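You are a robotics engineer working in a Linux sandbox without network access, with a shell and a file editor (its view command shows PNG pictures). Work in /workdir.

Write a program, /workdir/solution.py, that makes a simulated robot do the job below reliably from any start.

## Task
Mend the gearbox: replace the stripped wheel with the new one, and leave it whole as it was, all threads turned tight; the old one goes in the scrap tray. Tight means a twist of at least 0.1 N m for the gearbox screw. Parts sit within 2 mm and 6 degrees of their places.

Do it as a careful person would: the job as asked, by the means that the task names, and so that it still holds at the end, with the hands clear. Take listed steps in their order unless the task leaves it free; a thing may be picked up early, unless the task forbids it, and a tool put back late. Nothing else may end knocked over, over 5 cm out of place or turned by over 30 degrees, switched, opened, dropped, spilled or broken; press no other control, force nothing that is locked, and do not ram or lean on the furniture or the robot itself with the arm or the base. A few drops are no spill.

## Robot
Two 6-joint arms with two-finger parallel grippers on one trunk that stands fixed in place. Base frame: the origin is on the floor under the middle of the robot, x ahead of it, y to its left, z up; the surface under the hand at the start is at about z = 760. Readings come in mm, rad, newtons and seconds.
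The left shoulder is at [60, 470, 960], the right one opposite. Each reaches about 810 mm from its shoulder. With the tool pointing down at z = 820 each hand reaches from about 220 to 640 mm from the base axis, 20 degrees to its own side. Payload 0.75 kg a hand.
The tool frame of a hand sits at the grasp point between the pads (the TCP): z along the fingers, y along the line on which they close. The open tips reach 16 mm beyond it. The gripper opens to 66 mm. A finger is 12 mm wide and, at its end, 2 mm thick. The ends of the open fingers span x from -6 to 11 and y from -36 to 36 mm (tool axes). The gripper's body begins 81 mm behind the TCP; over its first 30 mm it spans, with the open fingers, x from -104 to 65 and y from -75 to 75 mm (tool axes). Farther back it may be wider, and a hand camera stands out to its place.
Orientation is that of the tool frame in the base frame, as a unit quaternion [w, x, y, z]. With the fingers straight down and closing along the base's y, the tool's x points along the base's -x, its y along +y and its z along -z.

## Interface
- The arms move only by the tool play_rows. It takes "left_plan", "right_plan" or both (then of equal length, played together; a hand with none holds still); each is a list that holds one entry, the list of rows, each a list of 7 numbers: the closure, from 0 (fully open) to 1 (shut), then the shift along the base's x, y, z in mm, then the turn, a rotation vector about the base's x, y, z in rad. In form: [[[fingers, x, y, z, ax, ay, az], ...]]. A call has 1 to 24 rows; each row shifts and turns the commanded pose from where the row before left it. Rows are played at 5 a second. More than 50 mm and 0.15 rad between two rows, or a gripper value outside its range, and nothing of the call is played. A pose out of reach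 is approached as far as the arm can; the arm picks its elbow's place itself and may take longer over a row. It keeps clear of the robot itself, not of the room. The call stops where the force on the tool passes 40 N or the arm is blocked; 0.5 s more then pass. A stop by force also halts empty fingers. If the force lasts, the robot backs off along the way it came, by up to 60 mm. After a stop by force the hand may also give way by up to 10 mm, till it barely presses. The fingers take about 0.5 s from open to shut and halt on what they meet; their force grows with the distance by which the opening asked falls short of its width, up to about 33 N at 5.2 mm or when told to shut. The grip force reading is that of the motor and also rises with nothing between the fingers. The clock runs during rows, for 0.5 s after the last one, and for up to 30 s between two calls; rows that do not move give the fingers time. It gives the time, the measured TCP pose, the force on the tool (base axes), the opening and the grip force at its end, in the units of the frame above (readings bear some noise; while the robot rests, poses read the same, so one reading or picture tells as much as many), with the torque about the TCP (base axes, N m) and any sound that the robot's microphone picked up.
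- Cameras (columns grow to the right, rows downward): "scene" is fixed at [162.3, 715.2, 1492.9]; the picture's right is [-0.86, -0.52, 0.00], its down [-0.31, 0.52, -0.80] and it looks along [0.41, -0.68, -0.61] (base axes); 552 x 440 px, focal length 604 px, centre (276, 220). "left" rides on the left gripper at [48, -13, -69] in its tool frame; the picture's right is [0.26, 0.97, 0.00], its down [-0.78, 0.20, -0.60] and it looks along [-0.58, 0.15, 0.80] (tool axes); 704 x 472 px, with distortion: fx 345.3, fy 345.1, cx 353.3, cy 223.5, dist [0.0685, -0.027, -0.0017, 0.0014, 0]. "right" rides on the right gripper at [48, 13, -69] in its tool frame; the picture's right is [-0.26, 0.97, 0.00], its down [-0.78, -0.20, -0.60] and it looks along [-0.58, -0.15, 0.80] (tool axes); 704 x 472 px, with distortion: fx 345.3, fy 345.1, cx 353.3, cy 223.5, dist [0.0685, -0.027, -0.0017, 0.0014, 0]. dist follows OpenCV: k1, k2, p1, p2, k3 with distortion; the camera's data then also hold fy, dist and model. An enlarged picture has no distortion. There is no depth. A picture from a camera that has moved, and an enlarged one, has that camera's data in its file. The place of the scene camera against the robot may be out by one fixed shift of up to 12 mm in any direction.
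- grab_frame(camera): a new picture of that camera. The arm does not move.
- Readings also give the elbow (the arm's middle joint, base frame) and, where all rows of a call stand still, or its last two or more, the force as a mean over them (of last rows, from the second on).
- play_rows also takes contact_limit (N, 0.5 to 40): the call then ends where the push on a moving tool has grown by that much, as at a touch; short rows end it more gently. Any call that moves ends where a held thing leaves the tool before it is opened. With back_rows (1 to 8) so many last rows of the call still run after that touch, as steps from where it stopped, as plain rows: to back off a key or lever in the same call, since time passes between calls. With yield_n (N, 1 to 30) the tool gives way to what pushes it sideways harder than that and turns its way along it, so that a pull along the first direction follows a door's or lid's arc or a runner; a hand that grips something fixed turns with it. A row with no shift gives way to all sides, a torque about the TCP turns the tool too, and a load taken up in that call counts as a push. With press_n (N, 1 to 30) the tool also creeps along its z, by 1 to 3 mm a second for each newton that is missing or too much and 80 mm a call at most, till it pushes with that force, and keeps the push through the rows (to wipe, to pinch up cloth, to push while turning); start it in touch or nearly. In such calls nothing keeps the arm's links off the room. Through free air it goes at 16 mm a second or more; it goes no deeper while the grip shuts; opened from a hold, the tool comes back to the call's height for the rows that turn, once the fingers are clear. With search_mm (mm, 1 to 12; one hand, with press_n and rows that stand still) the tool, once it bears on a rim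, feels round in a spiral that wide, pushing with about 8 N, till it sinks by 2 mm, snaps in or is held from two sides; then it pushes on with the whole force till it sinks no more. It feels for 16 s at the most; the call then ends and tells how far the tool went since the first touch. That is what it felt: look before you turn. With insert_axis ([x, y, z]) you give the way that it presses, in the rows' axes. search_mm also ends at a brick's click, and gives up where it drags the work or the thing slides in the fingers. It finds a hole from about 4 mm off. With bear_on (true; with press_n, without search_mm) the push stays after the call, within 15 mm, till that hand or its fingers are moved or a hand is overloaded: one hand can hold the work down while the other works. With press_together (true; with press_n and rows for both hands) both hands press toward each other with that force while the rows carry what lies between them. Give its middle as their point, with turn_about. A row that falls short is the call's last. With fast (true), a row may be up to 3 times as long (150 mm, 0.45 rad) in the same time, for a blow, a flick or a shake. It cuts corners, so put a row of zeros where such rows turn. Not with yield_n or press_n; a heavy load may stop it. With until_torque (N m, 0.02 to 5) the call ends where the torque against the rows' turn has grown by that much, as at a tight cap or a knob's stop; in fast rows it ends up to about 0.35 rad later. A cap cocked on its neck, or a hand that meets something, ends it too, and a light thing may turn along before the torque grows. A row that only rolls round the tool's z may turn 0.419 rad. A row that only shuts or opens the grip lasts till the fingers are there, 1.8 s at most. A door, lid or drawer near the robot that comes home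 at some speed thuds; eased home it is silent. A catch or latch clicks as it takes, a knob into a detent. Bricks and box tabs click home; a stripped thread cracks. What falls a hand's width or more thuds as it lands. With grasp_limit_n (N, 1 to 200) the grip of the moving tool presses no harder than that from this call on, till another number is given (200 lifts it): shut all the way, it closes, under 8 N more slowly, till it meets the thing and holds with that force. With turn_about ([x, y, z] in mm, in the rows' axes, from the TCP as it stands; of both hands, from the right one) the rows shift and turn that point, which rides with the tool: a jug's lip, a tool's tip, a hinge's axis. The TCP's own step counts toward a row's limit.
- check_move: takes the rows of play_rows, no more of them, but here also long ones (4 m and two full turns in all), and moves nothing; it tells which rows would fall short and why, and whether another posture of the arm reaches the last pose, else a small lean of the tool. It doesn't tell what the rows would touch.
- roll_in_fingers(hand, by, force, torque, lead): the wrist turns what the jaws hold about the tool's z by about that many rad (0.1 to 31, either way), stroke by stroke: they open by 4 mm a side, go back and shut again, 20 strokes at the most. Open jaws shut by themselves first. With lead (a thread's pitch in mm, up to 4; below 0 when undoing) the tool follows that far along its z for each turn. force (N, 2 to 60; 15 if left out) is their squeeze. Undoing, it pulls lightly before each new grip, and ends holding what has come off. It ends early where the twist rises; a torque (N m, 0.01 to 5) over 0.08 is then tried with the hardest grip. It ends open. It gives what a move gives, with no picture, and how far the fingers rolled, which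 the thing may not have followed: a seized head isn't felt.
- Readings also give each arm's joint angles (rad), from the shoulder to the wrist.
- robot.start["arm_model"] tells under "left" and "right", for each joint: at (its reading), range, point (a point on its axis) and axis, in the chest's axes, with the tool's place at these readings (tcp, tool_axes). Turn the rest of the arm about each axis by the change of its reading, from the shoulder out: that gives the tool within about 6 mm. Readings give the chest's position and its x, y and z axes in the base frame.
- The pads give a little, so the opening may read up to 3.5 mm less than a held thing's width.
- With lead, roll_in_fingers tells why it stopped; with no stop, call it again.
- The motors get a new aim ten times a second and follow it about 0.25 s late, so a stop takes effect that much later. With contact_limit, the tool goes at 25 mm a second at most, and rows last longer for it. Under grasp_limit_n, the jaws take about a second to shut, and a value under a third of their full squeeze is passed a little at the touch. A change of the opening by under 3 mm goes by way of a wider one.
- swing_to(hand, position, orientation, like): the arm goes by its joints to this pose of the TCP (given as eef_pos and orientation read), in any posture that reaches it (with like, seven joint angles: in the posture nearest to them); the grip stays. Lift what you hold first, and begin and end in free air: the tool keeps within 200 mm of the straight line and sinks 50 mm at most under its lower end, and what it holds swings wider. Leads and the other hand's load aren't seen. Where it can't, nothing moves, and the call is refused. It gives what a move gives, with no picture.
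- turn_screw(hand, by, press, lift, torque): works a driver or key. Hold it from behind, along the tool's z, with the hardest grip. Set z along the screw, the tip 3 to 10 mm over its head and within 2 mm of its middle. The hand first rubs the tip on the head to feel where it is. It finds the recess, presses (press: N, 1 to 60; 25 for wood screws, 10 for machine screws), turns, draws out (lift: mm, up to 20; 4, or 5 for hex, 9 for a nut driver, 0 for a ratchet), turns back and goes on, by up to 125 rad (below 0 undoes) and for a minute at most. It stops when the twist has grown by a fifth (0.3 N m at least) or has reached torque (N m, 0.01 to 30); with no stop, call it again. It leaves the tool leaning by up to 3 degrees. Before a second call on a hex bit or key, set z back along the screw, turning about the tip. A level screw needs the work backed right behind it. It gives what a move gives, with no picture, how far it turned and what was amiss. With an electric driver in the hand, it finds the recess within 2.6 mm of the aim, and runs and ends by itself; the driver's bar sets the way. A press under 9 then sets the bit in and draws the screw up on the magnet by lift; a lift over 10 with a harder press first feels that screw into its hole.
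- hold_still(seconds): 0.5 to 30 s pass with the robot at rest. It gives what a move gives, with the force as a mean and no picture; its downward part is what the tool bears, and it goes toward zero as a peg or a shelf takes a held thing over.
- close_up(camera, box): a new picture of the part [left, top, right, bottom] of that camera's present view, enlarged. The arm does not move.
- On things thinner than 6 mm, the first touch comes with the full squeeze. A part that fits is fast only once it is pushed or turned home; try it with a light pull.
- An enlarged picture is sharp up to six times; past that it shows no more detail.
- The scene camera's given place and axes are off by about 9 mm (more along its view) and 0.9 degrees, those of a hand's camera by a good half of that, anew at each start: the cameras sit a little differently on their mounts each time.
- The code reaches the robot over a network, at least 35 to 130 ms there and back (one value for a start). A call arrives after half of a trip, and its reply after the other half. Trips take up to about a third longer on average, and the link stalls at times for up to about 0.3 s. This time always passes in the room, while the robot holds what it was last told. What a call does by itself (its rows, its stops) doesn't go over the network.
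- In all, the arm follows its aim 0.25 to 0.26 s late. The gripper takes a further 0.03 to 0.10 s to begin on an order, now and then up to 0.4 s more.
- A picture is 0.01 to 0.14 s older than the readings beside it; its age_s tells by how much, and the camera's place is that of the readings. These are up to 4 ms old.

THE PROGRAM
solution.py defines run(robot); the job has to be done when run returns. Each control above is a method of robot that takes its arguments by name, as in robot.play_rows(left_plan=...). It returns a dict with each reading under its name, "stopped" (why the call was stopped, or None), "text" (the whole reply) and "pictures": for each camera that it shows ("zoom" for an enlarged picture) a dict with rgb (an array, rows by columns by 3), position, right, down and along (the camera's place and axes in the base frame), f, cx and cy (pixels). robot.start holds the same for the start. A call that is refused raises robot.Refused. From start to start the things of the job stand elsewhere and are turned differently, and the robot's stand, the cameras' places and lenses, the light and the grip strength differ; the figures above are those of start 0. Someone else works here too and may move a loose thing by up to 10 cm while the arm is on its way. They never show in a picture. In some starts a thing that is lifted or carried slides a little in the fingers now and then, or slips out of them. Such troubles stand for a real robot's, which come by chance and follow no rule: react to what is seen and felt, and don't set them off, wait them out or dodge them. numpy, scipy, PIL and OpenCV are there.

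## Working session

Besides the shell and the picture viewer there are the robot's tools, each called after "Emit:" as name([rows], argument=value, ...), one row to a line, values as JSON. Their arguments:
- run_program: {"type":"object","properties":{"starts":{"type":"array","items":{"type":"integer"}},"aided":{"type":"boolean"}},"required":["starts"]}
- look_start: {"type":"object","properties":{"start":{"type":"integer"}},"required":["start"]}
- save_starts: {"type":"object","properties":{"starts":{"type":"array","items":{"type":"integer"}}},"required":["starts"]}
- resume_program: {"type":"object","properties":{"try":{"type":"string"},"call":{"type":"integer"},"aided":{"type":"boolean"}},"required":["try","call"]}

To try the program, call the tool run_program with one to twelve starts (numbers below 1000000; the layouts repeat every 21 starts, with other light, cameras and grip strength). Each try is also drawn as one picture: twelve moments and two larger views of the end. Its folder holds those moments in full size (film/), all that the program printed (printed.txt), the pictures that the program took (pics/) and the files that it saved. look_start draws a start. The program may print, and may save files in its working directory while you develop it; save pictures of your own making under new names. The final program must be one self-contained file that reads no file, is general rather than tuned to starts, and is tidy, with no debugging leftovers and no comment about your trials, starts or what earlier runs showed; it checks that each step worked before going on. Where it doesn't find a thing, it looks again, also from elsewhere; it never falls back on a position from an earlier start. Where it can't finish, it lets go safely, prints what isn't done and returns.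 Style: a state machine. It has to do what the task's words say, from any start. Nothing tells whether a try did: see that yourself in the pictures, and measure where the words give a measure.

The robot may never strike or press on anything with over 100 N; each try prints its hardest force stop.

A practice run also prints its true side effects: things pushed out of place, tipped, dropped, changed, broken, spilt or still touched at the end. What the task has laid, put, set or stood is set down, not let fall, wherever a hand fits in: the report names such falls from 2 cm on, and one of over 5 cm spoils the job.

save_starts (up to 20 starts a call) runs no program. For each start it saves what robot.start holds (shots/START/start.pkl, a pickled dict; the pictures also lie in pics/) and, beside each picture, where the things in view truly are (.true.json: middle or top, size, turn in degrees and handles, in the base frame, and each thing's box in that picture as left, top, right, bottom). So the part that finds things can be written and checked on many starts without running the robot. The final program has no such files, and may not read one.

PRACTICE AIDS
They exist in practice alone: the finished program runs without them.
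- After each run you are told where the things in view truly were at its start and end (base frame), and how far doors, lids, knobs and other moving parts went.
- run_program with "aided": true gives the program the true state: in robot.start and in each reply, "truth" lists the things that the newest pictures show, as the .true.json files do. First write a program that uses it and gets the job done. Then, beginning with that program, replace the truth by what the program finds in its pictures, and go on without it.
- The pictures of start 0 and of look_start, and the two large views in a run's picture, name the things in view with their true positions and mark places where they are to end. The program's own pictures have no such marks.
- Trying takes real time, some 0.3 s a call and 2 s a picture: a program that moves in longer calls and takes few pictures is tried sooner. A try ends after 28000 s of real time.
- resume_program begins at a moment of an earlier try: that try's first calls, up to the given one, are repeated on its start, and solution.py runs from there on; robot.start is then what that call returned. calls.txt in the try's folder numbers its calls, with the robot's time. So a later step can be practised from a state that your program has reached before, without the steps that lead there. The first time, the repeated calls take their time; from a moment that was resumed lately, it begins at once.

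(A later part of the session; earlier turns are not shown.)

```bash
cd /workdir; for r in 015 018 023 024; do echo == $r; cat runs/${r}_start0/solution.py | tail -32 | cut -c1-220; cut -c1-260 runs/${r}_start0/printed.txt | tail -30; done
```

```text
== 015
import sys; sys.path.insert(0,'/workdir')
from harness import *
@guarded
def run(robot):
    job=begin(robot,'/workdir/runs/013_start0/ck0100_turned.pkl')
    S=-55*heading(EAR_BEARING)
    a=job.arms['right']; a.set_gap(13.5); a.glide(raised(a.tool,18))
    for k,(a,dz) in enumerate(job.turn_screw(S,-1,8,until_torque=0.12)):
        where(a,'stroke %d dz %.2f'%(k,dz),ref=S); 
        if a.reply['stopped']:
            print(a.reply['text'])
            snap(a,'s%d'%k,S+UP*45,150); truth('gearbox screw')
            break
  [112] stroke 0 dz -0.22: tip [-1.22 -1.75 43.44] z-axis [0.11 1.03] roll 2.90 gap 9.6 grip 33.3 F [9.1, 11.5, -1.3] M [-0.16, -0.01, 0.2]
   land [1.05 2.03 0.98] [ 2.16 -0.8  -0.96] [ 0.95 -0.58  0.  ] [-0.8, -0.8, 9.1]
   land [0.16 1.24 1.06] [ 0.93 -0.72 -1.05] [ 1.65 -0.86  0.  ] [0.6, -1.9, 10.9]
  [118] play_rows: 
  [119] play_rows: 
  [119] stroke 1 dz 0.05: tip [-1.39 -2.11 43.65] z-axis [-0.3   0.47] roll 2.91 gap 9.7 grip 33.3 F [2.2, 2.7, 2.5] M [-0.06, -0.05, 0.15]
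   land [0.02 0.43 0.91] [ 0.29 -0.22 -0.9 ] [ 1.98 -1.11  0.  ] [3.4, 2.1, 9.1]
  [124] play_rows: 
  [124] stroke 2 dz -0.15: tip [-1.51 -2.26 43.46] z-axis [-0.5   0.43] roll 2.90 gap 9.8 grip 32.5 F [4.7, 6.5, 3.1] M [-0.06, -0.09, 0.18]
   land [0.45 0.55 1.05] [ 0.67 -0.01 -1.05] [ 2.08 -1.19  0.  ] [-1.3, -3.0, 7.8]
  [129] play_rows: 
  [130] play_rows: 
  [130] stroke 3 dz -0.08: tip [-1.29 -1.87 43.61] z-axis [-0.39  0.8 ] roll 2.90 gap 9.3 grip 33.2 F [6.5, 6.3, -3.2] M [0.14, -0.07, 0.11]
   land [0.84 0.94 1.02] [ 1.19 -0.07 -1.02] [ 2.31 -1.19  0.  ] [3.2, 1.4, 8.7]
  [135] play_rows: 
  [136] play_rows: 
  [136] stroke 4 dz 0.12: tip [-1.77 -2.53 43.63] z-axis [-0.64  0.47] roll 2.90 gap 9.7 grip 32.6 F [6.5, 8.6, 1.9] M [-0.11, 0.0, 0.12]
   land [0.17 1.32 0.87] [ 0.84 -0.84 -0.89] [ 2.73 -1.22  0.  ] [2.0, 0.0, 6.5]
  [141] play_rows: 
  [142] play_rows: 
  [142] stroke 5 dz 0.06: tip [-1.13 -1.12 43.73] z-axis [-0.67  0.17] roll 2.90 gap 9.6 grip 33.0 F [8.3, 8.6, 2.1] M [-0.05, -0.11, 0.14]
   land [-0.22  0.37  1.18] [-0.06 -0.35 -1.19] [ 3.02 -1.51  0.  ] [3.7, 3.3, 10.3]
  [147] play_rows: 
  [148] play_rows: 
  [148] stroke 6 dz 0.44: tip [-0.29  5.06 44.59] z-axis [-0.26  0.95] roll 2.90 gap 3.0 grip 32.8 F [11.9, 16.4, -0.3] M [-0.09, -0.16, -0.11]
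   land [-0.61  0.28  1.02] [-0.41 -0.46 -1.02] [ 3.   -1.63  0.  ] [3.9, 4.0, 9.7]
  [153] play_rows: 
  [154] play_rows: 
  [154] stroke 7 dz 0.59: tip [ 0.58  3.19 44.54] z-axis [-0.8   0.88] roll 2.88 gap 8.2 grip 33.4 F [10.0, 12.9, 1.2] M [-0.2, -0.13, 0.22]
END calls 155 t 421.2
== 018
import sys; sys.path.insert(0,'/workdir')
from harness import *
@guarded
def run(robot):
    job=begin(robot,'015_start0',152)
    S=-55*heading(EAR_BEARING); a=job.arms['right']
    for by,tq in((7,0.1),(2,0.1),(2,0.15),(2,0.3),(2,0.05)):
        r=job.robot.roll_in_fingers(hand='right',by=by,force=33,torque=tq,lead=1); a.take(r)
        where(a,ref=S); snap(a,'a',S+UP*45,150); truth('gearbox screw')
  [153] STOP roll_in_fingers: the twist at the wrist rose to the torque asked for
  [153] roll_in_fingers: fingers rolled: 0.227 / strokes: 2 / stopped: the twist at the wrist rose to the torque asked for
  [153] : tip [-10.64 -11.08  44.97] z-axis [-2.02 -1.12] roll -1.98 gap 53.9 grip 0.1 F [-5.1, -8.9, 10.4] M [0.13, -0.09, -0.04]
     T gearbox screw [374.0, -54.0, 812.0] [11.0, 11.0, 15.0] yaw 110.0 tilt 0 [805.0, 820.0]
  [155] STOP roll_in_fingers: the grip shut on nothing
  [155] roll_in_fingers: fingers rolled: 0.14 / strokes: 1 / stopped: the grip shut on nothing
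  [155] : tip [-6.65  2.6  49.4 ] z-axis [-0.61  1.23] roll -0.68 gap 0.0 grip 23.4 F [-5.0, -6.1, 1.3] M [0.02, -0.07, 0.03]
     T gearbox screw [374.0, -54.0, 812.0] [11.0, 11.0, 15.0] yaw 101.0 tilt 0 [805.0, 820.0]
  [157] STOP roll_in_fingers: the jaws are shut, and hold nothing
  [157] roll_in_fingers: fingers rolled: 0.0 / strokes: 0 / stopped: the jaws are shut, and hold nothing
  [157] : tip [-6.68  2.72 49.42] z-axis [-0.6   1.24] roll -0.68 gap 0.0 grip 23.6 F [-4.4, -5.4, 0.3] M [0.05, -0.09, 0.0]
     T gearbox screw [374.0, -54.0, 812.0] [11.0, 11.0, 15.0] yaw 101.0 tilt 0 [805.0, 820.0]
  [159] STOP roll_in_fingers: the jaws are shut, and hold nothing
  [159] roll_in_fingers: fingers rolled: 0.0 / strokes: 0 / stopped: the jaws are shut, and hold nothing
  [159] : tip [-6.58  2.93 49.4 ] z-axis [-0.6   1.25] roll -0.68 gap 0.0 grip 23.4 F [-3.5, -5.1, 1.4] M [0.05, -0.05, 0.01]
     T gearbox screw [374.0, -54.0, 812.0] [11.0, 11.0, 15.0] yaw 101.0 tilt 0 [805.0, 820.0]
  [161] STOP roll_in_fingers: the jaws are shut, and hold nothing
  [161] roll_in_fingers: fingers rolled: 0.0 / strokes: 0 / stopped: the jaws are shut, and hold nothing
  [161] : tip [-6.6   2.98 49.34] z-axis [-0.6   1.25] roll -0.68 gap 0.0 grip 23.6 F [-3.4, -4.9, 0.4] M [0.04, -0.11, 0.03]
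     T gearbox screw [374.0, -54.0, 812.0] [11.0, 11.0, 15.0] yaw 101.0 tilt 0 [805.0, 820.0]
END calls 162 t 498.8
== 023
import sys; sys.path.insert(0,'/workdir')
import harness
from harness import *
def yaw(a,S):
    snap(a,'a',S+UP*45,150); return [t['yaw'] for t in harness.SPY.truth if 'gearbox screw' in t['name'] and t['centre'][1]<-30]
@guarded
def run(robot):
    job=begin(robot,'015_start0',152)
    S=-55*heading(EAR_BEARING); a=job.arms['right']
    T0=a.tool
    a.glide(*[frame(S,UP*-x)@frame(-S)@T0 for x in np.arange(1,11)*0.38],slack=0.03)
    print(yaw(a,S))
    _,pose,span,lean=job.screw_stance(S)
    shift=np.zeros(3)
    for tq,n in ((0.03,2),(0.05,3),(0.07,3),(0.1,3),(0.13,3),(0.16,3),(0.2,3)):
        a.set_gap(13.5); a.glide(raised(a.tool,15))
        first=1.0
        if not a.in_step: a.swing_to(pose(first,60))
        for attempt in range(4):
            a.trace([a.joints_for(pose(first,60))]+a.run_up(frame(shift)@pose(first,EAR_TOP-1.5),17),gap=15)
            miss=step_between(a.tool,pose(first,EAR_TOP))[:3]; shift[:2]+=0.5*miss[:2]
            if norm(miss[:2])<1.3: break
        a.set_gap(0); T0=a.tool; A0=a.aim; q=a.joints[5]; c=a.read[:3,3]+(S+UP*45-T0[:3,3]); where(a,'gripped',ref=S)
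        a.play([frame(c,UP*-0.25*k)@frame(-c)@A0 for k in range(1,n+1)],until_torque=tq)
        where(a,'tq %.2f rolled %.2f'%(tq,a.joints[5]-q),ref=S); print('    yaw',yaw(a,S))
[-87.0]
Traceback (most recent call last):
  File "/workdir/harness.py", line 69, in run
    try: f(robot)
         ~^^^^^^^
  File "solution.py", line 18, in run
    if not a.in_step: a.swing_to(pose(first,60))
           ^^^^^^^^^
AttributeError: 'Arm' object has no attribute 'in_step'
END calls 156 t 423.9
== 024
import sys; sys.path.insert(0,'/workdir')
import harness
from harness import *
def yaw(a,S):
    snap(a,'a',S+UP*45,150); return [t['yaw'] for t in harness.SPY.truth if 'gearbox screw' in t['name'] and t['centre'][1]<-30]
@guarded
def run(robot):
    job=begin(robot,'015_start0',152)
    S=-55*heading(EAR_BEARING); a=job.arms['right']; a.in_step=True
    T0=a.tool
    a.glide(*[frame(S,UP*-x)@frame(-S)@T0 for x in np.arange(1,11)*0.38],slack=0.03)
    print(yaw(a,S))
    _,pose,span,lean=job.screw_stance(S)
    shift=np.zeros(3)
    for tq,n in ((0.03,2),(0.05,3),(0.07,3),(0.1,3),(0.13,3),(0.16,3),(0.2,3)):
        a.set_gap(13.5); a.glide(raised(a.tool,15))
        first=1.0
        if not a.in_step: a.swing_to(pose(first,60))
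        for attempt in range(4):
            a.trace([a.joints_for(pose(first,60))]+a.run_up(frame(shift)@pose(first,EAR_TOP-1.5),17),gap=15)
            miss=step_between(a.tool,pose(first,EAR_TOP))[:3]; shift[:2]+=0.5*miss[:2]
            if norm(miss[:2])<1.3: break
        a.set_gap(0); T0=a.tool; A0=a.aim; q=a.joints[5]; c=a.read[:3,3]+(S+UP*45-T0[:3,3]); where(a,'gripped',ref=S)
        a.play([frame(c,UP*-0.25*k)@frame(-c)@A0 for k in range(1,n+1)],until_torque=tq)
        where(a,'tq %.2f rolled %.2f'%(tq,a.joints[5]-q),ref=S); print('    yaw',yaw(a,S))
  [160] play_rows: 
  [160] tq 0.03 rolled 0.50: tip [-0.2   2.82 44.  ] z-axis [ 1.6  -0.89] roll -0.47 gap 9.4 grip 33.5 F [-6.0, -7.8, -3.2] M [0.34, 0.03, 0.13]
    yaw [-114.0]
  [165] gripped: tip [-1.95  2.76 43.82] z-axis [ 0.53 -0.67] roll -0.97 gap 9.7 grip 32.5 F [-2.9, -3.9, 0.5] M [0.2, -0.02, 0.02]
  [166] play_rows: 
  [166] tq 0.05 rolled 0.76: tip [ 0.45  2.13 44.29] z-axis [ 1.95 -1.42] roll -0.21 gap 9.3 grip 32.6 F [0.6, 1.5, 0.2] M [0.13, 0.01, 0.07]
    yaw [-149.0]
  [171] gripped: tip [-1.3   1.34 43.58] z-axis [ 0.46 -0.6 ] roll -0.97 gap 9.7 grip 33.0 F [-5.5, -6.6, -0.7] M [0.21, -0.02, 0.04]
  [172] STOP play_rows: stopped in row 6 (right hand): the torque grew by the amount asked; the commanded pose is now the measured one
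  [172] play_rows: stopped in row 6 (right hand): the torque grew by the amount asked; the commanded pose is now the measured one
  [172] tq 0.07 rolled 0.66: tip [-0.27  0.32 44.36] z-axis [ 1.63 -1.46] roll -0.31 gap 9.1 grip 33.2 F [0.0, -0.3, 0.9] M [-0.05, 0.11, -0.1]
    yaw [-164.0]
  [176] swing_to: 
  [179] gripped: tip [-1.48  1.22 43.78] z-axis [-0.61 -0.49] roll -0.97 gap 9.6 grip 33.1 F [-6.8, -9.7, -1.7] M [0.14, -0.1, -0.02]
  [180] play_rows: 
  [180] tq 0.10 rolled 0.75: tip [ 0.56  1.04 43.71] z-axis [ 0.97 -0.38] roll -0.22 gap 9.5 grip 32.6 F [3.6, 5.9, 0.2] M [0.18, 0.06, 0.12]
    yaw [-169.0]
  [185] gripped: tip [-2.15  0.88 43.95] z-axis [-0.48 -0.45] roll -0.97 gap 9.4 grip 33.1 F [-4.9, -7.2, 0.2] M [0.2, -0.17, -0.04]
  [186] play_rows: 
  [186] tq 0.13 rolled 0.75: tip [ 0.41  0.81 43.66] z-axis [ 0.85 -0.57] roll -0.22 gap 9.4 grip 33.1 F [0.9, 2.2, 1.0] M [0.11, 0.02, 0.17]
    yaw [-171.0]
  [191] gripped: tip [-1.83  1.98 43.83] z-axis [-0.52 -0.51] roll -0.97 gap 9.7 grip 32.8 F [-4.2, -3.8, -2.1] M [0.0, 0.15, -0.07]
  [192] play_rows: 
  [192] tq 0.16 rolled 0.75: tip [ 0.56  1.47 44.04] z-axis [ 1.07 -0.53] roll -0.22 gap 9.5 grip 32.1 F [5.3, 8.5, 0.8] M [0.01, 0.03, 0.28]
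    yaw [-173.0]
  [197] gripped: tip [-1.58  1.66 43.76] z-axis [-0.39 -0.34] roll -0.97 gap 9.5 grip 33.0 F [-6.3, -7.0, -3.5] M [0.16, -0.05, -0.01]
  [198] play_rows: 
  [198] tq 0.20 rolled 0.75: tip [ 0.58  0.77 43.62] z-axis [ 1.   -0.81] roll -0.22 gap 9.4 grip 32.7 F [6.7, 10.1, 1.7] M [-0.06, 0.21, 0.18]
    yaw [-174.0]
END calls 199 t 489.8
```

```bash
cd /workdir; for r in 016 017 019 020 021 022 025 026 027 028 029 030 031; do echo == $r; cat runs/${r}_start0/solution.py | tail -n +4 | head -24 | cut -c1-200; cut -c1-200 runs/${r}_start0/printed.txt | tail -14; done 2>/dev/null | head -330
```

```text
== 016
    T0=a.tool; A0=a.aim; q0=a.joints[5]
    B=a.base(a.errors); c=a.read[:3,3]+(S+UP*45-T0[:3,3]); ang=0
    for d in steps:
        ang+=way*d
        a.play([frame(c,UP*ang)@frame(-c)@A0])
        r=a.reply; h=a.name
        print('  cmd %.3f got %.3f lag %.1f  Mz %.2f F'%(abs(ang),abs(a.joints[5]-q0),1e3*(abs(ang)-abs(a.joints[5]-q0)),r[h+'_torque'][2]),r[h+'_wrist_force'],'head',carry(inv(a.tool),S+UP*45)[:2],'g
@guarded
def run(robot):
    job=begin(robot,'015_start0',152)
    S=-55*heading(EAR_BEARING); a=job.arms['right']
    snap(a,'a',S+UP*45,150); truth('gearbox screw')
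    series(job,a,S,[0.01]*12+[0.03]*8)
    snap(a,'a',S+UP*45,150); truth('gearbox screw')
    series(job,a,S,[0.1]*8)
    snap(a,'a',S+UP*45,150); truth('gearbox screw')
    series(job,a,S,[0.03]*8+[0.1]*12,way=1)
    snap(a,'a',S+UP*45,150); truth('gearbox screw')
  cmd 0.340 got 0.337 lag 2.8  Mz -0.12 F [1.0, 0.0, -0.1] head [ 0.7  -1.45] gap 9.8
  cmd 0.440 got 0.440 lag 0.1  Mz -0.07 F [1.4, 1.6, 0.6] head [ 0.86 -1.29] gap 9.8
  cmd 0.540 got 0.552 lag -12.1  Mz -0.08 F [-2.3, -4.0, 0.5] head [ 1.05 -1.16] gap 9.8
  cmd 0.640 got 0.651 lag -11.1  Mz -0.09 F [-5.5, -7.2, -1.0] head [ 1.36 -1.32] gap 9.8
  cmd 0.740 got 0.761 lag -21.0  Mz -0.10 F [-6.4, -8.5, 0.1] head [ 1.56 -1.23] gap 9.8
  cmd 0.840 got 0.857 lag -17.2  Mz -0.11 F [-5.3, -6.2, 0.0] head [ 1.67 -1.12] gap 9.8
  cmd 0.940 got 0.962 lag -22.3  Mz -0.10 F [-6.0, -7.5, -0.1] head [ 1.91 -0.61] gap 9.8
  cmd 1.040 got 1.074 lag -33.8  Mz -0.08 F [-5.2, -8.3, 0.4] head [ 1.93 -0.61] gap 9.8
  cmd 1.140 got 1.168 lag -27.8  Mz -0.14 F [0.3, -1.9, -1.4] head [ 1.79 -0.36] gap 9.8
  cmd 1.240 got 1.271 lag -31.0  Mz -0.09 F [-5.7, -8.9, 0.4] head [ 1.95 -0.04] gap 9.8
  cmd 1.340 got 1.348 lag -7.5  Mz -0.15 F [-6.4, -9.6, 0.1] head [2.   0.09] gap 9.8
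  cmd 1.440 got 1.348 lag 91.9  Mz -0.18 F [-4.1, -9.4, 0.7] head [2.17 0.04] gap 9.8
     T gearbox screw [372.0, -57.0, 812.0] [11.0, 11.0, 15.0] yaw 137.0 tilt 0 [805.0, 820.0]
END calls 204 t 454.9
== 017
    T0=a.tool; A0=a.aim; q0=a.joints[5]
    B=a.base(a.errors); c=a.read[:3,3]+(S+UP*45-T0[:3,3]); ang=0
    for d in steps:
        ang+=way*d
        a.play([frame(c,UP*ang)@frame(-c)@A0])
        r=a.reply; h=a.name
        print('  cmd %.3f got %.3f Mz %.2f F'%(abs(ang),abs(a.joints[5]-q0),r[h+'_torque'][2]),r[h+'_wrist_force'],'head',carry(inv(a.tool),S+UP*45),'gap',a.gap)
@guarded
def run(robot):
    job=begin(robot,'015_start0',152)
    S=-55*heading(EAR_BEARING); a=job.arms['right']
    T0=a.tool
    a.glide(*[frame(S,UP*-x)@frame(-S)@T0 for x in np.arange(1,11)*0.38],slack=0.03)
    snap(a,'a',S+UP*45,150); truth('gearbox screw')
    for k in range(4):
        series(job,a,S,[0.05]*8)
        snap(a,'a',S+UP*45,150); truth('gearbox screw')
    series(job,a,S,[0.05]*10,way=1)
    snap(a,'a',S+UP*45,150); truth('gearbox screw')
  cmd 0.400 got 0.403 Mz 0.19 F [5.9, 9.7, -3.2] head [ 2.77  0.85 15.57] gap 9.3
     T gearbox screw [373.0, -56.0, 812.0] [11.0, 11.0, 15.0] yaw -151.0 tilt 0 [804.0, 819.0]
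  cmd 0.050 got 0.028 Mz -0.14 F [3.6, 8.2, -4.1] head [ 2.98  0.81 15.54] gap 9.2
  cmd 0.100 got 0.081 Mz -0.19 F [2.9, 7.5, -3.8] head [ 3.33  0.92 15.71] gap 9.2
  cmd 0.150 got 0.131 Mz -0.18 F [0.6, 4.1, -4.3] head [ 3.39  0.95 15.77] gap 9.2
  cmd 0.200 got 0.185 Mz -0.16 F [0.9, 5.3, -3.0] head [ 3.94  1.63 15.65] gap 9.2
  cmd 0.250 got 0.232 Mz -0.19 F [3.1, 5.8, -2.4] head [ 3.92  1.68 15.67] gap 8.7
  cmd 0.300 got 0.285 Mz -0.14 F [2.8, 6.2, -2.6] head [ 3.69  1.73 15.59] gap 8.8
  cmd 0.350 got 0.335 Mz -0.13 F [-1.2, 0.4, -2.9] head [ 3.61  1.86 15.6 ] gap 8.8
  cmd 0.400 got 0.384 Mz -0.13 F [-1.3, 1.2, -3.8] head [ 3.45  1.89 15.67] gap 8.8
  cmd 0.450 got 0.434 Mz -0.13 F [-3.5, -1.6, -4.1] head [ 3.52  2.08 15.82] gap 8.8
  cmd 0.500 got 0.485 Mz -0.10 F [-6.6, -6.5, -4.9] head [ 3.42  2.21 15.83] gap 8.8
     T gearbox screw [372.0, -57.0, 812.0] [11.0, 11.0, 15.0] yaw -129.0 tilt 0 [804.0, 819.0]
END calls 201 t 454.0
== 019
def run(robot):
    job=begin(robot,'/workdir/runs/013_start0/ck0024_located.pkl')
    a=job.arms['right']; a.in_step=True
    D=np.array([-30,-252,60.])
    for roll,dist in ((0,70),(1.57,70),(-1.57,70),(2.8,70)):
        T=hand_pose(D*[1,1,0]+UP*135,a.azimuth(D),roll=roll)@frame((dist,0,0))
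        a.travel(T,gap=66); v=snap(a,'d'); a.sight_board(v,job.board); keep(v,'d')
    truth('driver')
  [26] board right True n=73 share=0.90 dev=1.0 tip-innov [0.15 0.77 0.01] resid [0.03 0.42 0.11]
  [28] board right True n=172 share=1.00 dev=0.9 tip-innov [-0.42  0.17  0.24] resid [-0.19  0.14  0.19]
  [31] board right True n=65 share=0.94 dev=1.0 tip-innov [ 0.05 -0.6  -0.31] resid [ 0.05 -0.33 -0.21]
  [34] board right True n=76 share=0.85 dev=1.0 tip-innov [-0.61 -0.12 -0.25] resid [-0.45 -0.07 -0.15]
     T yellow stubby screwdriver [375.0, -261.0, 820.0] [95.0, 36.0, 33.0] yaw 96.0 tilt 83 [771.0, 869.0]
END calls 34 t 87.9
== 020
def run(robot):
    job=begin(robot,'019_start0',34)
    a=job.arms['right']
    tilt=frame(turn=np.radians(7)*heading(np.radians(6)))
    C=np.array([-30,-251,48.]); G=frame(C)@tilt
    az=a.azimuth(C)
    def at(h): return G@hand_pose(UP*h,0,roll=0,grip=(3,0,0))
    print(at(30))
    a.travel(at(80),gap=50); snap(a,'d')
    a.glide(at(55),at(28),learn=0.5); where(a,ref=C); snap(a,'d'); truth('driver')
    a.set_gap(0); where(a,ref=C); snap(a,'d'); truth('driver')
    a.glide(at(50),at(75),at(100)); where(a,ref=C); snap(a,'d'); truth('driver')
    S=-55*heading(EAR_BEARING)
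    a.travel(hand_pose(S+UP*150,a.azimuth(S),grip=(3,0,0)),height=160); where(a,ref=S); snap(a,'d'); truth('driver')
    snap(a,'z',carry(a.tool,(3,0,70)),120)
    p=job.robot.grab_frame(camera='scene')
[[  -1.      0.     -0.01  -26.62]
 [  -0.      0.99    0.12 -254.63]
 [   0.01    0.12   -0.99   77.74]
 [   0.      0.      0.      1.  ]]
  [38] : tip [ 3.34 -0.85 12.03] z-axis [-0.91  6.94] roll 0.44 gap 50.0 grip 0.0 F [0.9, 0.8, 3.0] M [-0.1, 0.04, -0.05]
     T yellow stubby screwdriver [375.0, -261.0, 820.0] [95.0, 36.0, 33.0] yaw 96.0 tilt 83 [771.0, 869.0]
  [40] : tip [ 3.59 -0.87 11.58] z-axis [-0.86  6.95] roll 0.44 gap 30.4 grip 33.4 F [-0.7, 0.7, 0.2] M [-0.04, 0.04, 0.01]
     T yellow stubby screwdriver [375.0, -261.0, 820.0] [95.0, 36.0, 33.0] yaw 98.0 tilt 84 [771.0, 869.0]
  [42] : tip [  4.75 -11.85  82.38] z-axis [-0.47  6.57] roll 0.46 gap 30.3 grip 33.0 F [-1.4, 0.4, -5.6] M [-0.01, -0.08, -0.05]
     T yellow stubby screwdriver [376.0, -272.0, 891.0] [95.0, 36.0, 33.0] yaw 94.0 tilt 85 [842.0, 940.0]
  [45] : tip [  0.39   1.88 132.68] z-axis [-0.1  -0.37] roll 0.03 gap 30.3 grip 33.3 F [-6.6, -10.1, -2.0] M [0.04, 0.05, -0.08]
     T yellow stubby screwdriver [371.0, -56.0, 893.0] [95.0, 36.0, 33.0] yaw -48.0 tilt 91 [845.0, 941.0]
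END calls 48 t 102.5
== 021
def run(robot):
    job=begin(robot,'020_start0',48)
    a=job.arms['right']
    S=-55*heading(EAR_BEARING)
    T=frame((2.5,1,0))@a.tool
    a.glide(raised(T,-10),raised(T,-20),learn=0.5); where(a,ref=S); snap(a,'d'); truth('driver','screw')
    for tq in (0.05,0.1,0.15,0.2,0.3):
        r=job.robot.turn_screw(hand='right',by=3,press=10,lift=4,torque=tq); a.take(r)
        where(a,ref=S); snap(a,'d'); job.robot.grab_frame(camera='scene'); truth('driver','screw')
  [57] : tip [ 20.54 -41.66  36.37] z-axis [-5.03  3.33] roll 1.47 gap 29.4 grip 33.3 F [9.9, 9.5, -3.7] M [0.03, -0.02, -0.03]
     T gearbox screw [373.0, -54.0, 812.0] [11.0, 11.0, 15.0] yaw -90.0 tilt 0 [804.0, 819.0]
     T yellow stubby screwdriver [383.0, -94.0, 805.0] [95.0, 36.0, 33.0] yaw 150.0 tilt 84 [759.0, 851.0]
  [60] STOP turn_screw: the force on the tool passed its limit at 50 N (the readings are from after the stop); the commanded pose is now the measured one
  [60] turn_screw: stops so far: 1, the hardest at 50 N / stopped: the force on the tool passed its limit at 50 N (the readings are from after the stop); the commanded pose is now the measured one / t
  [60] : tip [-11.35 -40.96  49.3 ] z-axis [-34.77  34.33] roll -0.43 gap 29.4 grip 32.8 F [2.8, -0.8, 4.6] M [-0.6, -0.56, -0.59]
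     T gearbox screw [373.0, -55.0, 812.0] [11.0, 11.0, 15.0] yaw -89.0 tilt 0 [804.0, 819.0]
     T yellow stubby screwdriver [351.0, -105.0, 820.0] [95.0, 36.0, 33.0] yaw -171.0 tilt 142 [784.0, 855.0]
  [63] STOP turn_screw: the force on the tool passed its limit at 47 N (the readings are from after the stop); the commanded pose is now the measured one
  [63] turn_screw: stops so far: 2, the hardest at 50 N / stopped: the force on the tool passed its limit at 47 N (the readings are from after the stop); the commanded pose is now the measured one / t
  [63] : tip [-19.39 -40.39  56.61] z-axis [-39.56  33.86] roll -0.39 gap 29.4 grip 33.3 F [2.9, 0.0, 3.7] M [-0.46, -0.38, -0.63]
     T gearbox screw [373.0, -55.0, 812.0] [11.0, 11.0, 15.0] yaw -89.0 tilt 0 [804.0, 819.0]
     T yellow stubby screwdriver [343.0, -104.0, 828.0] [95.0, 36.0, 33.0] yaw -170.0 tilt 147 [799.0, 858.0]
END calls 65 t 226.4
== 022
def T_(name):
    return [t for t in harness.SPY.truth if name in t['name']]
def tip():
    t=T_('driver')[0]; ti=np.radians(t['tilt'])
    return np.array(t['centre'])+47.5*(heading(np.radians(t['yaw']))*np.cos(ti)-UP*np.sin(ti))-[405,-10,772]
def series(job,a,S,steps,way=-1):
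    T0=a.tool; A0=a.aim; q0=a.joints[5]
    c=a.read[:3,3]+(S+UP*45-T0[:3,3]); ang=0; M=[]
    for d in steps:
        ang+=way*d
        a.play([frame(c,UP*ang)@frame(-c)@A0])
        r=a.reply; h=a.name; M.append(r[h+'_torque'][2])
    print('  Mz',M,'F',r[h+'_wrist_force'],'z',a.tool[2,3],'roll',a.joints[5],'lag',a.solve(a.aim,a.joints)[5]-a.joints[5])
@guarded
def run(robot):
    job=begin(robot,'020_start0',48)
    a=job.arms['right']
    S=-55*heading(EAR_BEARING)
    T=frame((4.5,-0.5,0))@a.tool
    a.glide(raised(T,-10),raised(T,-20),learn=0.5); snap(a,'d'); print(tip()-S)
    for k in range(2):
        T=frame((S-tip())*[1,1,0])@a.tool
        a.trace([a.joints_for(raised(T,8))]+a.run_up(T,8),learn=0.5); snap(a,'d'); print(tip()-S)
    a.glide(raised(T,-12)); where(a,ref=S); snap(a,'d'); print(tip()-S); truth('driver','screw')
   tip [ 5.55  0.05 41.5 ] [-90.0] 90
  Mz [0.06, 0.1, 0.09, 0.11, 0.08] F [2.7, 2.3, 2.0] z 110.35098968332466 roll 1.4326653656535928 lag 0.009230222158879364
   tip [ 2.55 -4.95 34.5 ] [-90.0] 90
  Mz [0.07, 0.07, 0.07, 0.1, 0.13] F [-0.1, -0.6, 1.5] z 109.3250754668652 roll 1.6367281276353471 lag 0.009120572637206337
   tip [ 1.55 -4.95 33.5 ] [-90.0] 90
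  Mz [0.1, 0.15, 0.12, 0.11, 0.12] F [-0.7, -2.4, 0.1] z 108.36343372173928 roll 1.841006303571977 lag 0.008748027882343967
   tip [ 0.55 -4.95 32.5 ] [-90.0] 90
  Mz [0.11, 0.12, 0.07, 0.12, 0.11] F [2.5, 2.5, 0.7] z 106.52520007245505 roll 2.0418855695934353 lag 0.011609685234373224
   tip [ 0.55 -5.95 30.5 ] [-90.0] 90
  Mz [0.17, 0.09, 0.08, 0.08, 0.11] F [2.4, 2.8, 1.2] z 106.17701321977063 roll 2.2439334551926975 lag 0.012995889024562945
   tip [-0.   -7.64 30.51] [-90.0] 89
  Mz [0.1, 0.12, 0.1, 0.11, 0.1] F [0.5, -0.8, 0.4] z 106.23178627810739 roll 2.444857050626298 lag 0.014966566401017456
   tip [-0.03 -7.66 30.51] [-90.0] 89
END calls 128 t 157.6
== 025
@guarded
def run(robot):
    job=begin(robot,'020_start0',48)
    a=job.arms['right']; l=job.arms['left']
    S=-55*heading(EAR_BEARING)
    tip=carry(a.tool,(3,0,75)); print(a.tool,tip)
    for P,roll in (((-40,75,110),2.4),((60,60,120),1.8)):
        P=np.array(P,float); d=tip-P
        T=hand_pose(P,bearing(d)+np.pi,roll=0)
        T=hand_pose(P,l.azimuth(P),lean=0.0,roll=wrapped(bearing(d)-l.azimuth(P)))
        print(l.reaches(T),l.joints_for(T))
        l.travel(T,gap=66); v=snap(l,'l'); l.sight_board(v,job.board); keep(v,'l',rt=a.tool)
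        v=snap(l,'lz',tip+UP*10,200); keep(v,'lz',rt=a.tool)
    truth('driver')
 [  0.     0.     0.     1.  ]] [-33.18 -45.9   73.2 ]
True [ 0.92  0.62  1.25 -0.01  1.29 -0.65]
  [49] STOP play_rows: stopped in row 15 (left hand): the arm was blocked (hand on the other arm); the commanded pose is now the measured one
Traceback (most recent call last):
  File "/workdir/harness.py", line 69, in run
    try: f(robot)
         ~^^^^^^^
  File "solution.py", line 15, in run
    l.travel(T,gap=66); v=snap(l,'l'); l.sight_board(v,job.board); keep(v,'l',rt=a.tool)
    ~~~~~~~~^^^^^^^^^^
  File "/workdir/lib.py", line 505, in travel
    raise Trouble(f"the {self.name} arm was stopped on its way: {stopped}")
lib.Trouble: the left arm was stopped on its way: stopped in row 15 (left hand): the arm was blocked (hand on the other arm); the commanded pose is now the measured one
END calls 49 t 107.2
== 026
def run(robot):
    job=begin(robot,'019_start0',34)
    a=job.arms['right']
    tilt=frame(turn=np.radians(7)*heading(np.radians(6)))
    C=np.array([-30,-251,48.]); G=frame(C)@tilt
    def at(h): return G@hand_pose(UP*h,0,roll=0,grip=(3,0,0))
    a.travel(at(80),gap=50)
    a.glide(at(55),at(40),learn=0.5); where(a,ref=C)
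    a.set_gap(0); where(a,ref=C); snap(a,'d'); truth('driver')
    a.glide(at(60),at(85),at(110)); where(a,ref=C); snap(a,'d'); truth('driver')
    S=-55*heading(EAR_BEARING)
    for roll in (0,1.57):
        a.travel(hand_pose(S+UP*155,a.azimuth(S),roll=roll,grip=(3,0,0)),height=165); where(a,ref=S); truth('driver')
        snap(a,'z',carry(a.tool,(3,0,80)),120)
        scene('sc',carry(a.tool,(3,0,50)),130)
  [37] : tip [ 3.76 -2.45 25.37] z-axis [-0.65  7.18] roll 0.44 gap 49.8 grip 0.1 F [1.9, 0.6, 3.1] M [-0.09, 0.08, 0.0]
  [38] : tip [ 3.34 -2.59 25.63] z-axis [-0.84  7.1 ] roll 0.43 gap 31.7 grip 33.6 F [-1.7, -0.9, 0.1] M [-0.02, -0.01, -0.08]
     T yellow stubby screwdriver [374.0, -261.0, 821.0] [95.0, 36.0, 33.0] yaw 97.0 tilt 84 [771.0, 870.0]
  [40] : tip [  4.78 -13.08  92.58] z-axis [-0.62  6.63] roll 0.46 gap 31.6 grip 32.6 F [-0.6, 0.6, -5.7] M [0.11, -0.06, 0.07]
     T yellow stubby screwdriver [376.0, -272.0, 888.0] [95.0, 36.0, 33.0] yaw 95.0 tilt 84 [839.0, 937.0]
  [42] : tip [ -1.44   2.49 135.99] z-axis [-0.15 -0.59] roll 0.02 gap 31.6 grip 33.5 F [-8.0, -11.3, -1.3] M [0.0, 0.09, -0.13]
     T yellow stubby screwdriver [370.0, -56.0, 882.0] [95.0, 36.0, 33.0] yaw -58.0 tilt 91 [834.0, 930.0]
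  [46] : tip [ -1.99   1.43 137.28] z-axis [ 0.17 -0.12] roll -1.54 gap 31.6 grip 33.2 F [-1.5, -0.3, 2.3] M [0.03, -0.09, -0.12]
     T yellow stubby screwdriver [374.0, -56.0, 884.0] [95.0, 36.0, 33.0] yaw 43.0 tilt 91 [836.0, 932.0]
END calls 48 t 106.0
== 027
@guarded
def run(robot):
    job=begin(robot,'026_start0',48)
    a=job.arms['right']; l=job.arms['left']
    S=-55*heading(EAR_BEARING)
    P=np.array((-30,190,110),float); d=S-P
    T=hand_pose(P,bearing(d),lean=0.35)
    print(l.reaches(T),l.joints_for(T))
    l.travel(T,gap=66); v=snap(l,'l'); l.sight_board(v,job.board); keep(v,'l',rt=a.tool)
    for roll in (1.57,0,-1.57):
        a.travel(hand_pose(S+UP*155,a.azimuth(S),roll=roll,grip=(3,0,0)),height=165); where(a,ref=S)
        v=snap(l,'lz',carry(a.tool,(3,0,55)),220); keep(v,'lz',rt=a.tool); truth('driver')
        v=snap(a,'z',carry(a.tool,(3,0,40)),220);
True [ 0.61  0.27  1.87  0.39  0.86 -1.27]
  [50] board left True n=191 share=0.95 dev=0.8 tip-innov [0.26 0.66 0.17] resid [ 0.03  0.22 -0.01]
  [52] : tip [ -1.79   1.14 138.75] z-axis [0.11 0.08] roll -1.54 gap 31.6 grip 33.1 F [-8.1, -9.6, -2.0] M [-0.11, -0.02, 0.02]
     T yellow stubby screwdriver [374.0, -56.0, 885.0] [95.0, 36.0, 33.0] yaw 54.0 tilt 91 [837.0, 933.0]
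  [56] : tip [  0.68   1.31 136.26] z-axis [-0.21 -0.38] roll 0.02 gap 31.6 grip 33.3 F [-8.5, -10.6, -2.0] M [-0.03, -0.09, 0.13]
     T yellow stubby screwdriver [372.0, -57.0, 882.0] [95.0, 36.0, 33.0] yaw -74.0 tilt 90 [834.0, 930.0]
  [60] : tip [  2.47  -1.08 139.71] z-axis [0.26 0.13] roll 1.59 gap 31.6 grip 32.6 F [-0.5, 0.7, 2.1] M [-0.05, 0.08, 0.13]
     T yellow stubby screwdriver [373.0, -54.0, 885.0] [95.0, 36.0, 33.0] yaw -60.0 tilt 90 [838.0, 933.0]
END calls 62 t 122.0
== 028
def yaw(a,S):
    snap(a,'a',S+UP*55,220); return [t['yaw'] for t in harness.SPY.truth if 'gearbox screw' in t['name'] and t['centre'][1]<-30]
def series(job,a,S,tip,steps,way=-1):
    T0=a.tool; A0=a.aim; q0=a.joints[5]
    c=carry(a.read,tip); ang=0; M=[]
    for d in steps:
        ang+=way*d
        a.play([A0@frame(tip*[1,1,0],-UP*ang)@frame(-tip*[1,1,0])])
        r=a.reply; h=a.name; M.append(r[h+'_torque'][2])
    print('  Mz',M,'F',r[h+'_wrist_force'],'tip',carry(a.tool,tip)-S,'roll %.2f'%a.joints[5],'yaw',yaw(a,S))
@guarded
def run(robot):
    job=begin(robot,'019_start0',34)
    a=job.arms['right']
    C=np.array([-30,-255,0.])
    def at(h): return hand_pose(C+UP*h,0,roll=0,grip=(2,0,0))
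    a.travel(at(135),gap=50)
    a.trace(a.run_up(at(78),25),learn=0.5); where(a,ref=C)
    a.set_gap(0); where(a,ref=C); snap(a,'d'); truth('driver')
    tip=carry(inv(a.tool),C); print('tip',tip); job.tip=tip
    T=a.tool; a.glide(raised(T,25),raised(T,50),raised(T,70)); snap(a,'d')
    S=-55*heading(EAR_BEARING)
    on=lambda z:hand_pose(S+UP*z,a.azimuth(S),roll=2.0,grip=tip)
    a.travel(on(75),height=165); shift=np.zeros(3)
  [37] : tip [ 3.    1.71 62.62] z-axis [0.41 0.42] roll 0.60 gap 49.8 grip 0.1 F [2.2, 0.1, 2.8] M [-0.09, 0.04, 0.19]
  [38] : tip [ 3.09  1.84 62.  ] z-axis [0.41 0.43] roll 0.60 gap 30.0 grip 33.6 F [-0.3, -0.8, 0.1] M [0.04, -0.05, -0.02]
     T yellow stubby screwdriver [375.0, -261.0, 820.0] [95.0, 36.0, 33.0] yaw 97.0 tilt 84 [771.0, 869.0]
tip [ 3.54 -2.3  77.96]
[-0.3  -1.11 50.31]
[ 0.8  -0.15 52.5 ]
[-0.21  0.51 52.13]
[ 0.55  0.67 44.21] [3.3, 4.2, 13.6] [-90.0]
== in call 49 t=117
  Mz [0.14, 0.17, 0.22, 0.24, 0.24] F [-0.4, -1.6, 10.6] tip [ 0.82  0.96 44.11] roll -1.78 yaw [-96.0]
  Mz [0.28, 0.24, 0.33, 0.38, 0.39] F [-4.6, -7.1, 7.8] tip [ 0.85  0.93 44.16] roll -1.59 yaw [-107.0]
  Mz [0.37, 0.47, 0.49, 0.48, 0.54] F [-5.0, -7.3, 8.2] tip [ 0.95  1.15 44.14] roll -1.39 yaw [-118.0]
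END calls 67 t 128.6
== 029
def yaw(a,S):
    snap(a,'a',S+UP*55,220); return [t['yaw'] for t in harness.SPY.truth if 'gearbox screw' in t['name'] and t['centre'][1]<-30]
def series(job,a,S,tip,steps,way=-1):
    T0=a.tool; A0=a.aim; q0=a.joints[5]
    c=carry(a.read,tip); ang=0; M=[]
    for d in steps:
        ang+=way*d
        a.play([A0@frame(tip*[1,1,0],-UP*ang)@frame(-tip*[1,1,0])])
        r=a.reply; h=a.name; M.append(r[h+'_torque'][2])
    print('  Mz',M,'F',r[h+'_wrist_force'],'tip',carry(a.tool,tip)-S,'roll %.2f'%a.joints[5],'yaw',yaw(a,S))
@guarded
def run(robot):
    job=begin(robot,'024_start0',199)
    a=job.arms['right']; a.set_gap(13.5); a.glide(raised(a.tool,20))
    C=np.array([-30,-255,0.])
    def at(h): return hand_pose(C+UP*h,0,roll=0,grip=(2,0,0))
    a.travel(at(135),gap=50)
    a.trace(a.run_up(at(78),25),learn=0.5); where(a,ref=C)
    a.set_gap(0); where(a,ref=C); snap(a,'d'); truth('driver')
    tip=carry(inv(a.tool),C); print('tip',tip); job.tip=tip
    T=a.tool; a.glide(raised(T,25),raised(T,50),raised(T,70)); snap(a,'d')
    S=-55*heading(EAR_BEARING)+[-0.7,-0.7,0]
    on=lambda z:hand_pose(S+UP*z,a.azimuth(S),roll=2.0,grip=tip)
    a.travel(on(75),height=165); shift=np.zeros(3)
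  [205] : tip [ 2.23 -0.01 64.28] z-axis [-0.26  0.05] roll 0.60 gap 30.3 grip 32.9 F [1.9, 1.3, 0.8] M [0.05, 0.03, -0.03]
     T yellow stubby screwdriver [374.0, -261.0, 820.0] [95.0, 36.0, 33.0] yaw 97.0 tilt 83 [771.0, 870.0]
tip [ 1.94 -0.05 80.29]
[-0.97 -0.3  50.41]
[-0.01 -0.51 52.51]
[ 0.18  0.26 43.92] [0.1, 2.6, 13.1] [-176.0]
== in call 215 t=518
  Mz [0.29, 0.64, 0.72] F [0.9, -0.2, 12.8] tip [ 0.4   0.49 43.89] roll -1.88 yaw [-180.0]
  Mz [0.69, 0.73, 0.77] F [1.2, -0.2, 12.6] tip [ 0.48  0.52 43.76] roll -1.76 yaw [173.0]
  Mz [0.81, 0.85, 0.91] F [0.4, 0.1, 12.2] tip [ 0.62  0.64 43.72] roll -1.65 yaw [167.0]
  Mz [0.89, 0.93, 1.01] F [-2.9, -5.1, 8.1] tip [ 0.9   1.14 43.69] roll -1.53 yaw [161.0]
  Mz [0.98, 1.0, 1.03] F [-7.1, -10.0, 7.6] tip [ 0.76  1.01 43.63] roll -1.41 yaw [154.0]
  Mz [1.09, 1.1, 1.14] F [-3.0, -5.4, 8.1] tip [ 0.82  1.7  43.45] roll -1.29 yaw [148.0]
END calls 239 t 532.0
```

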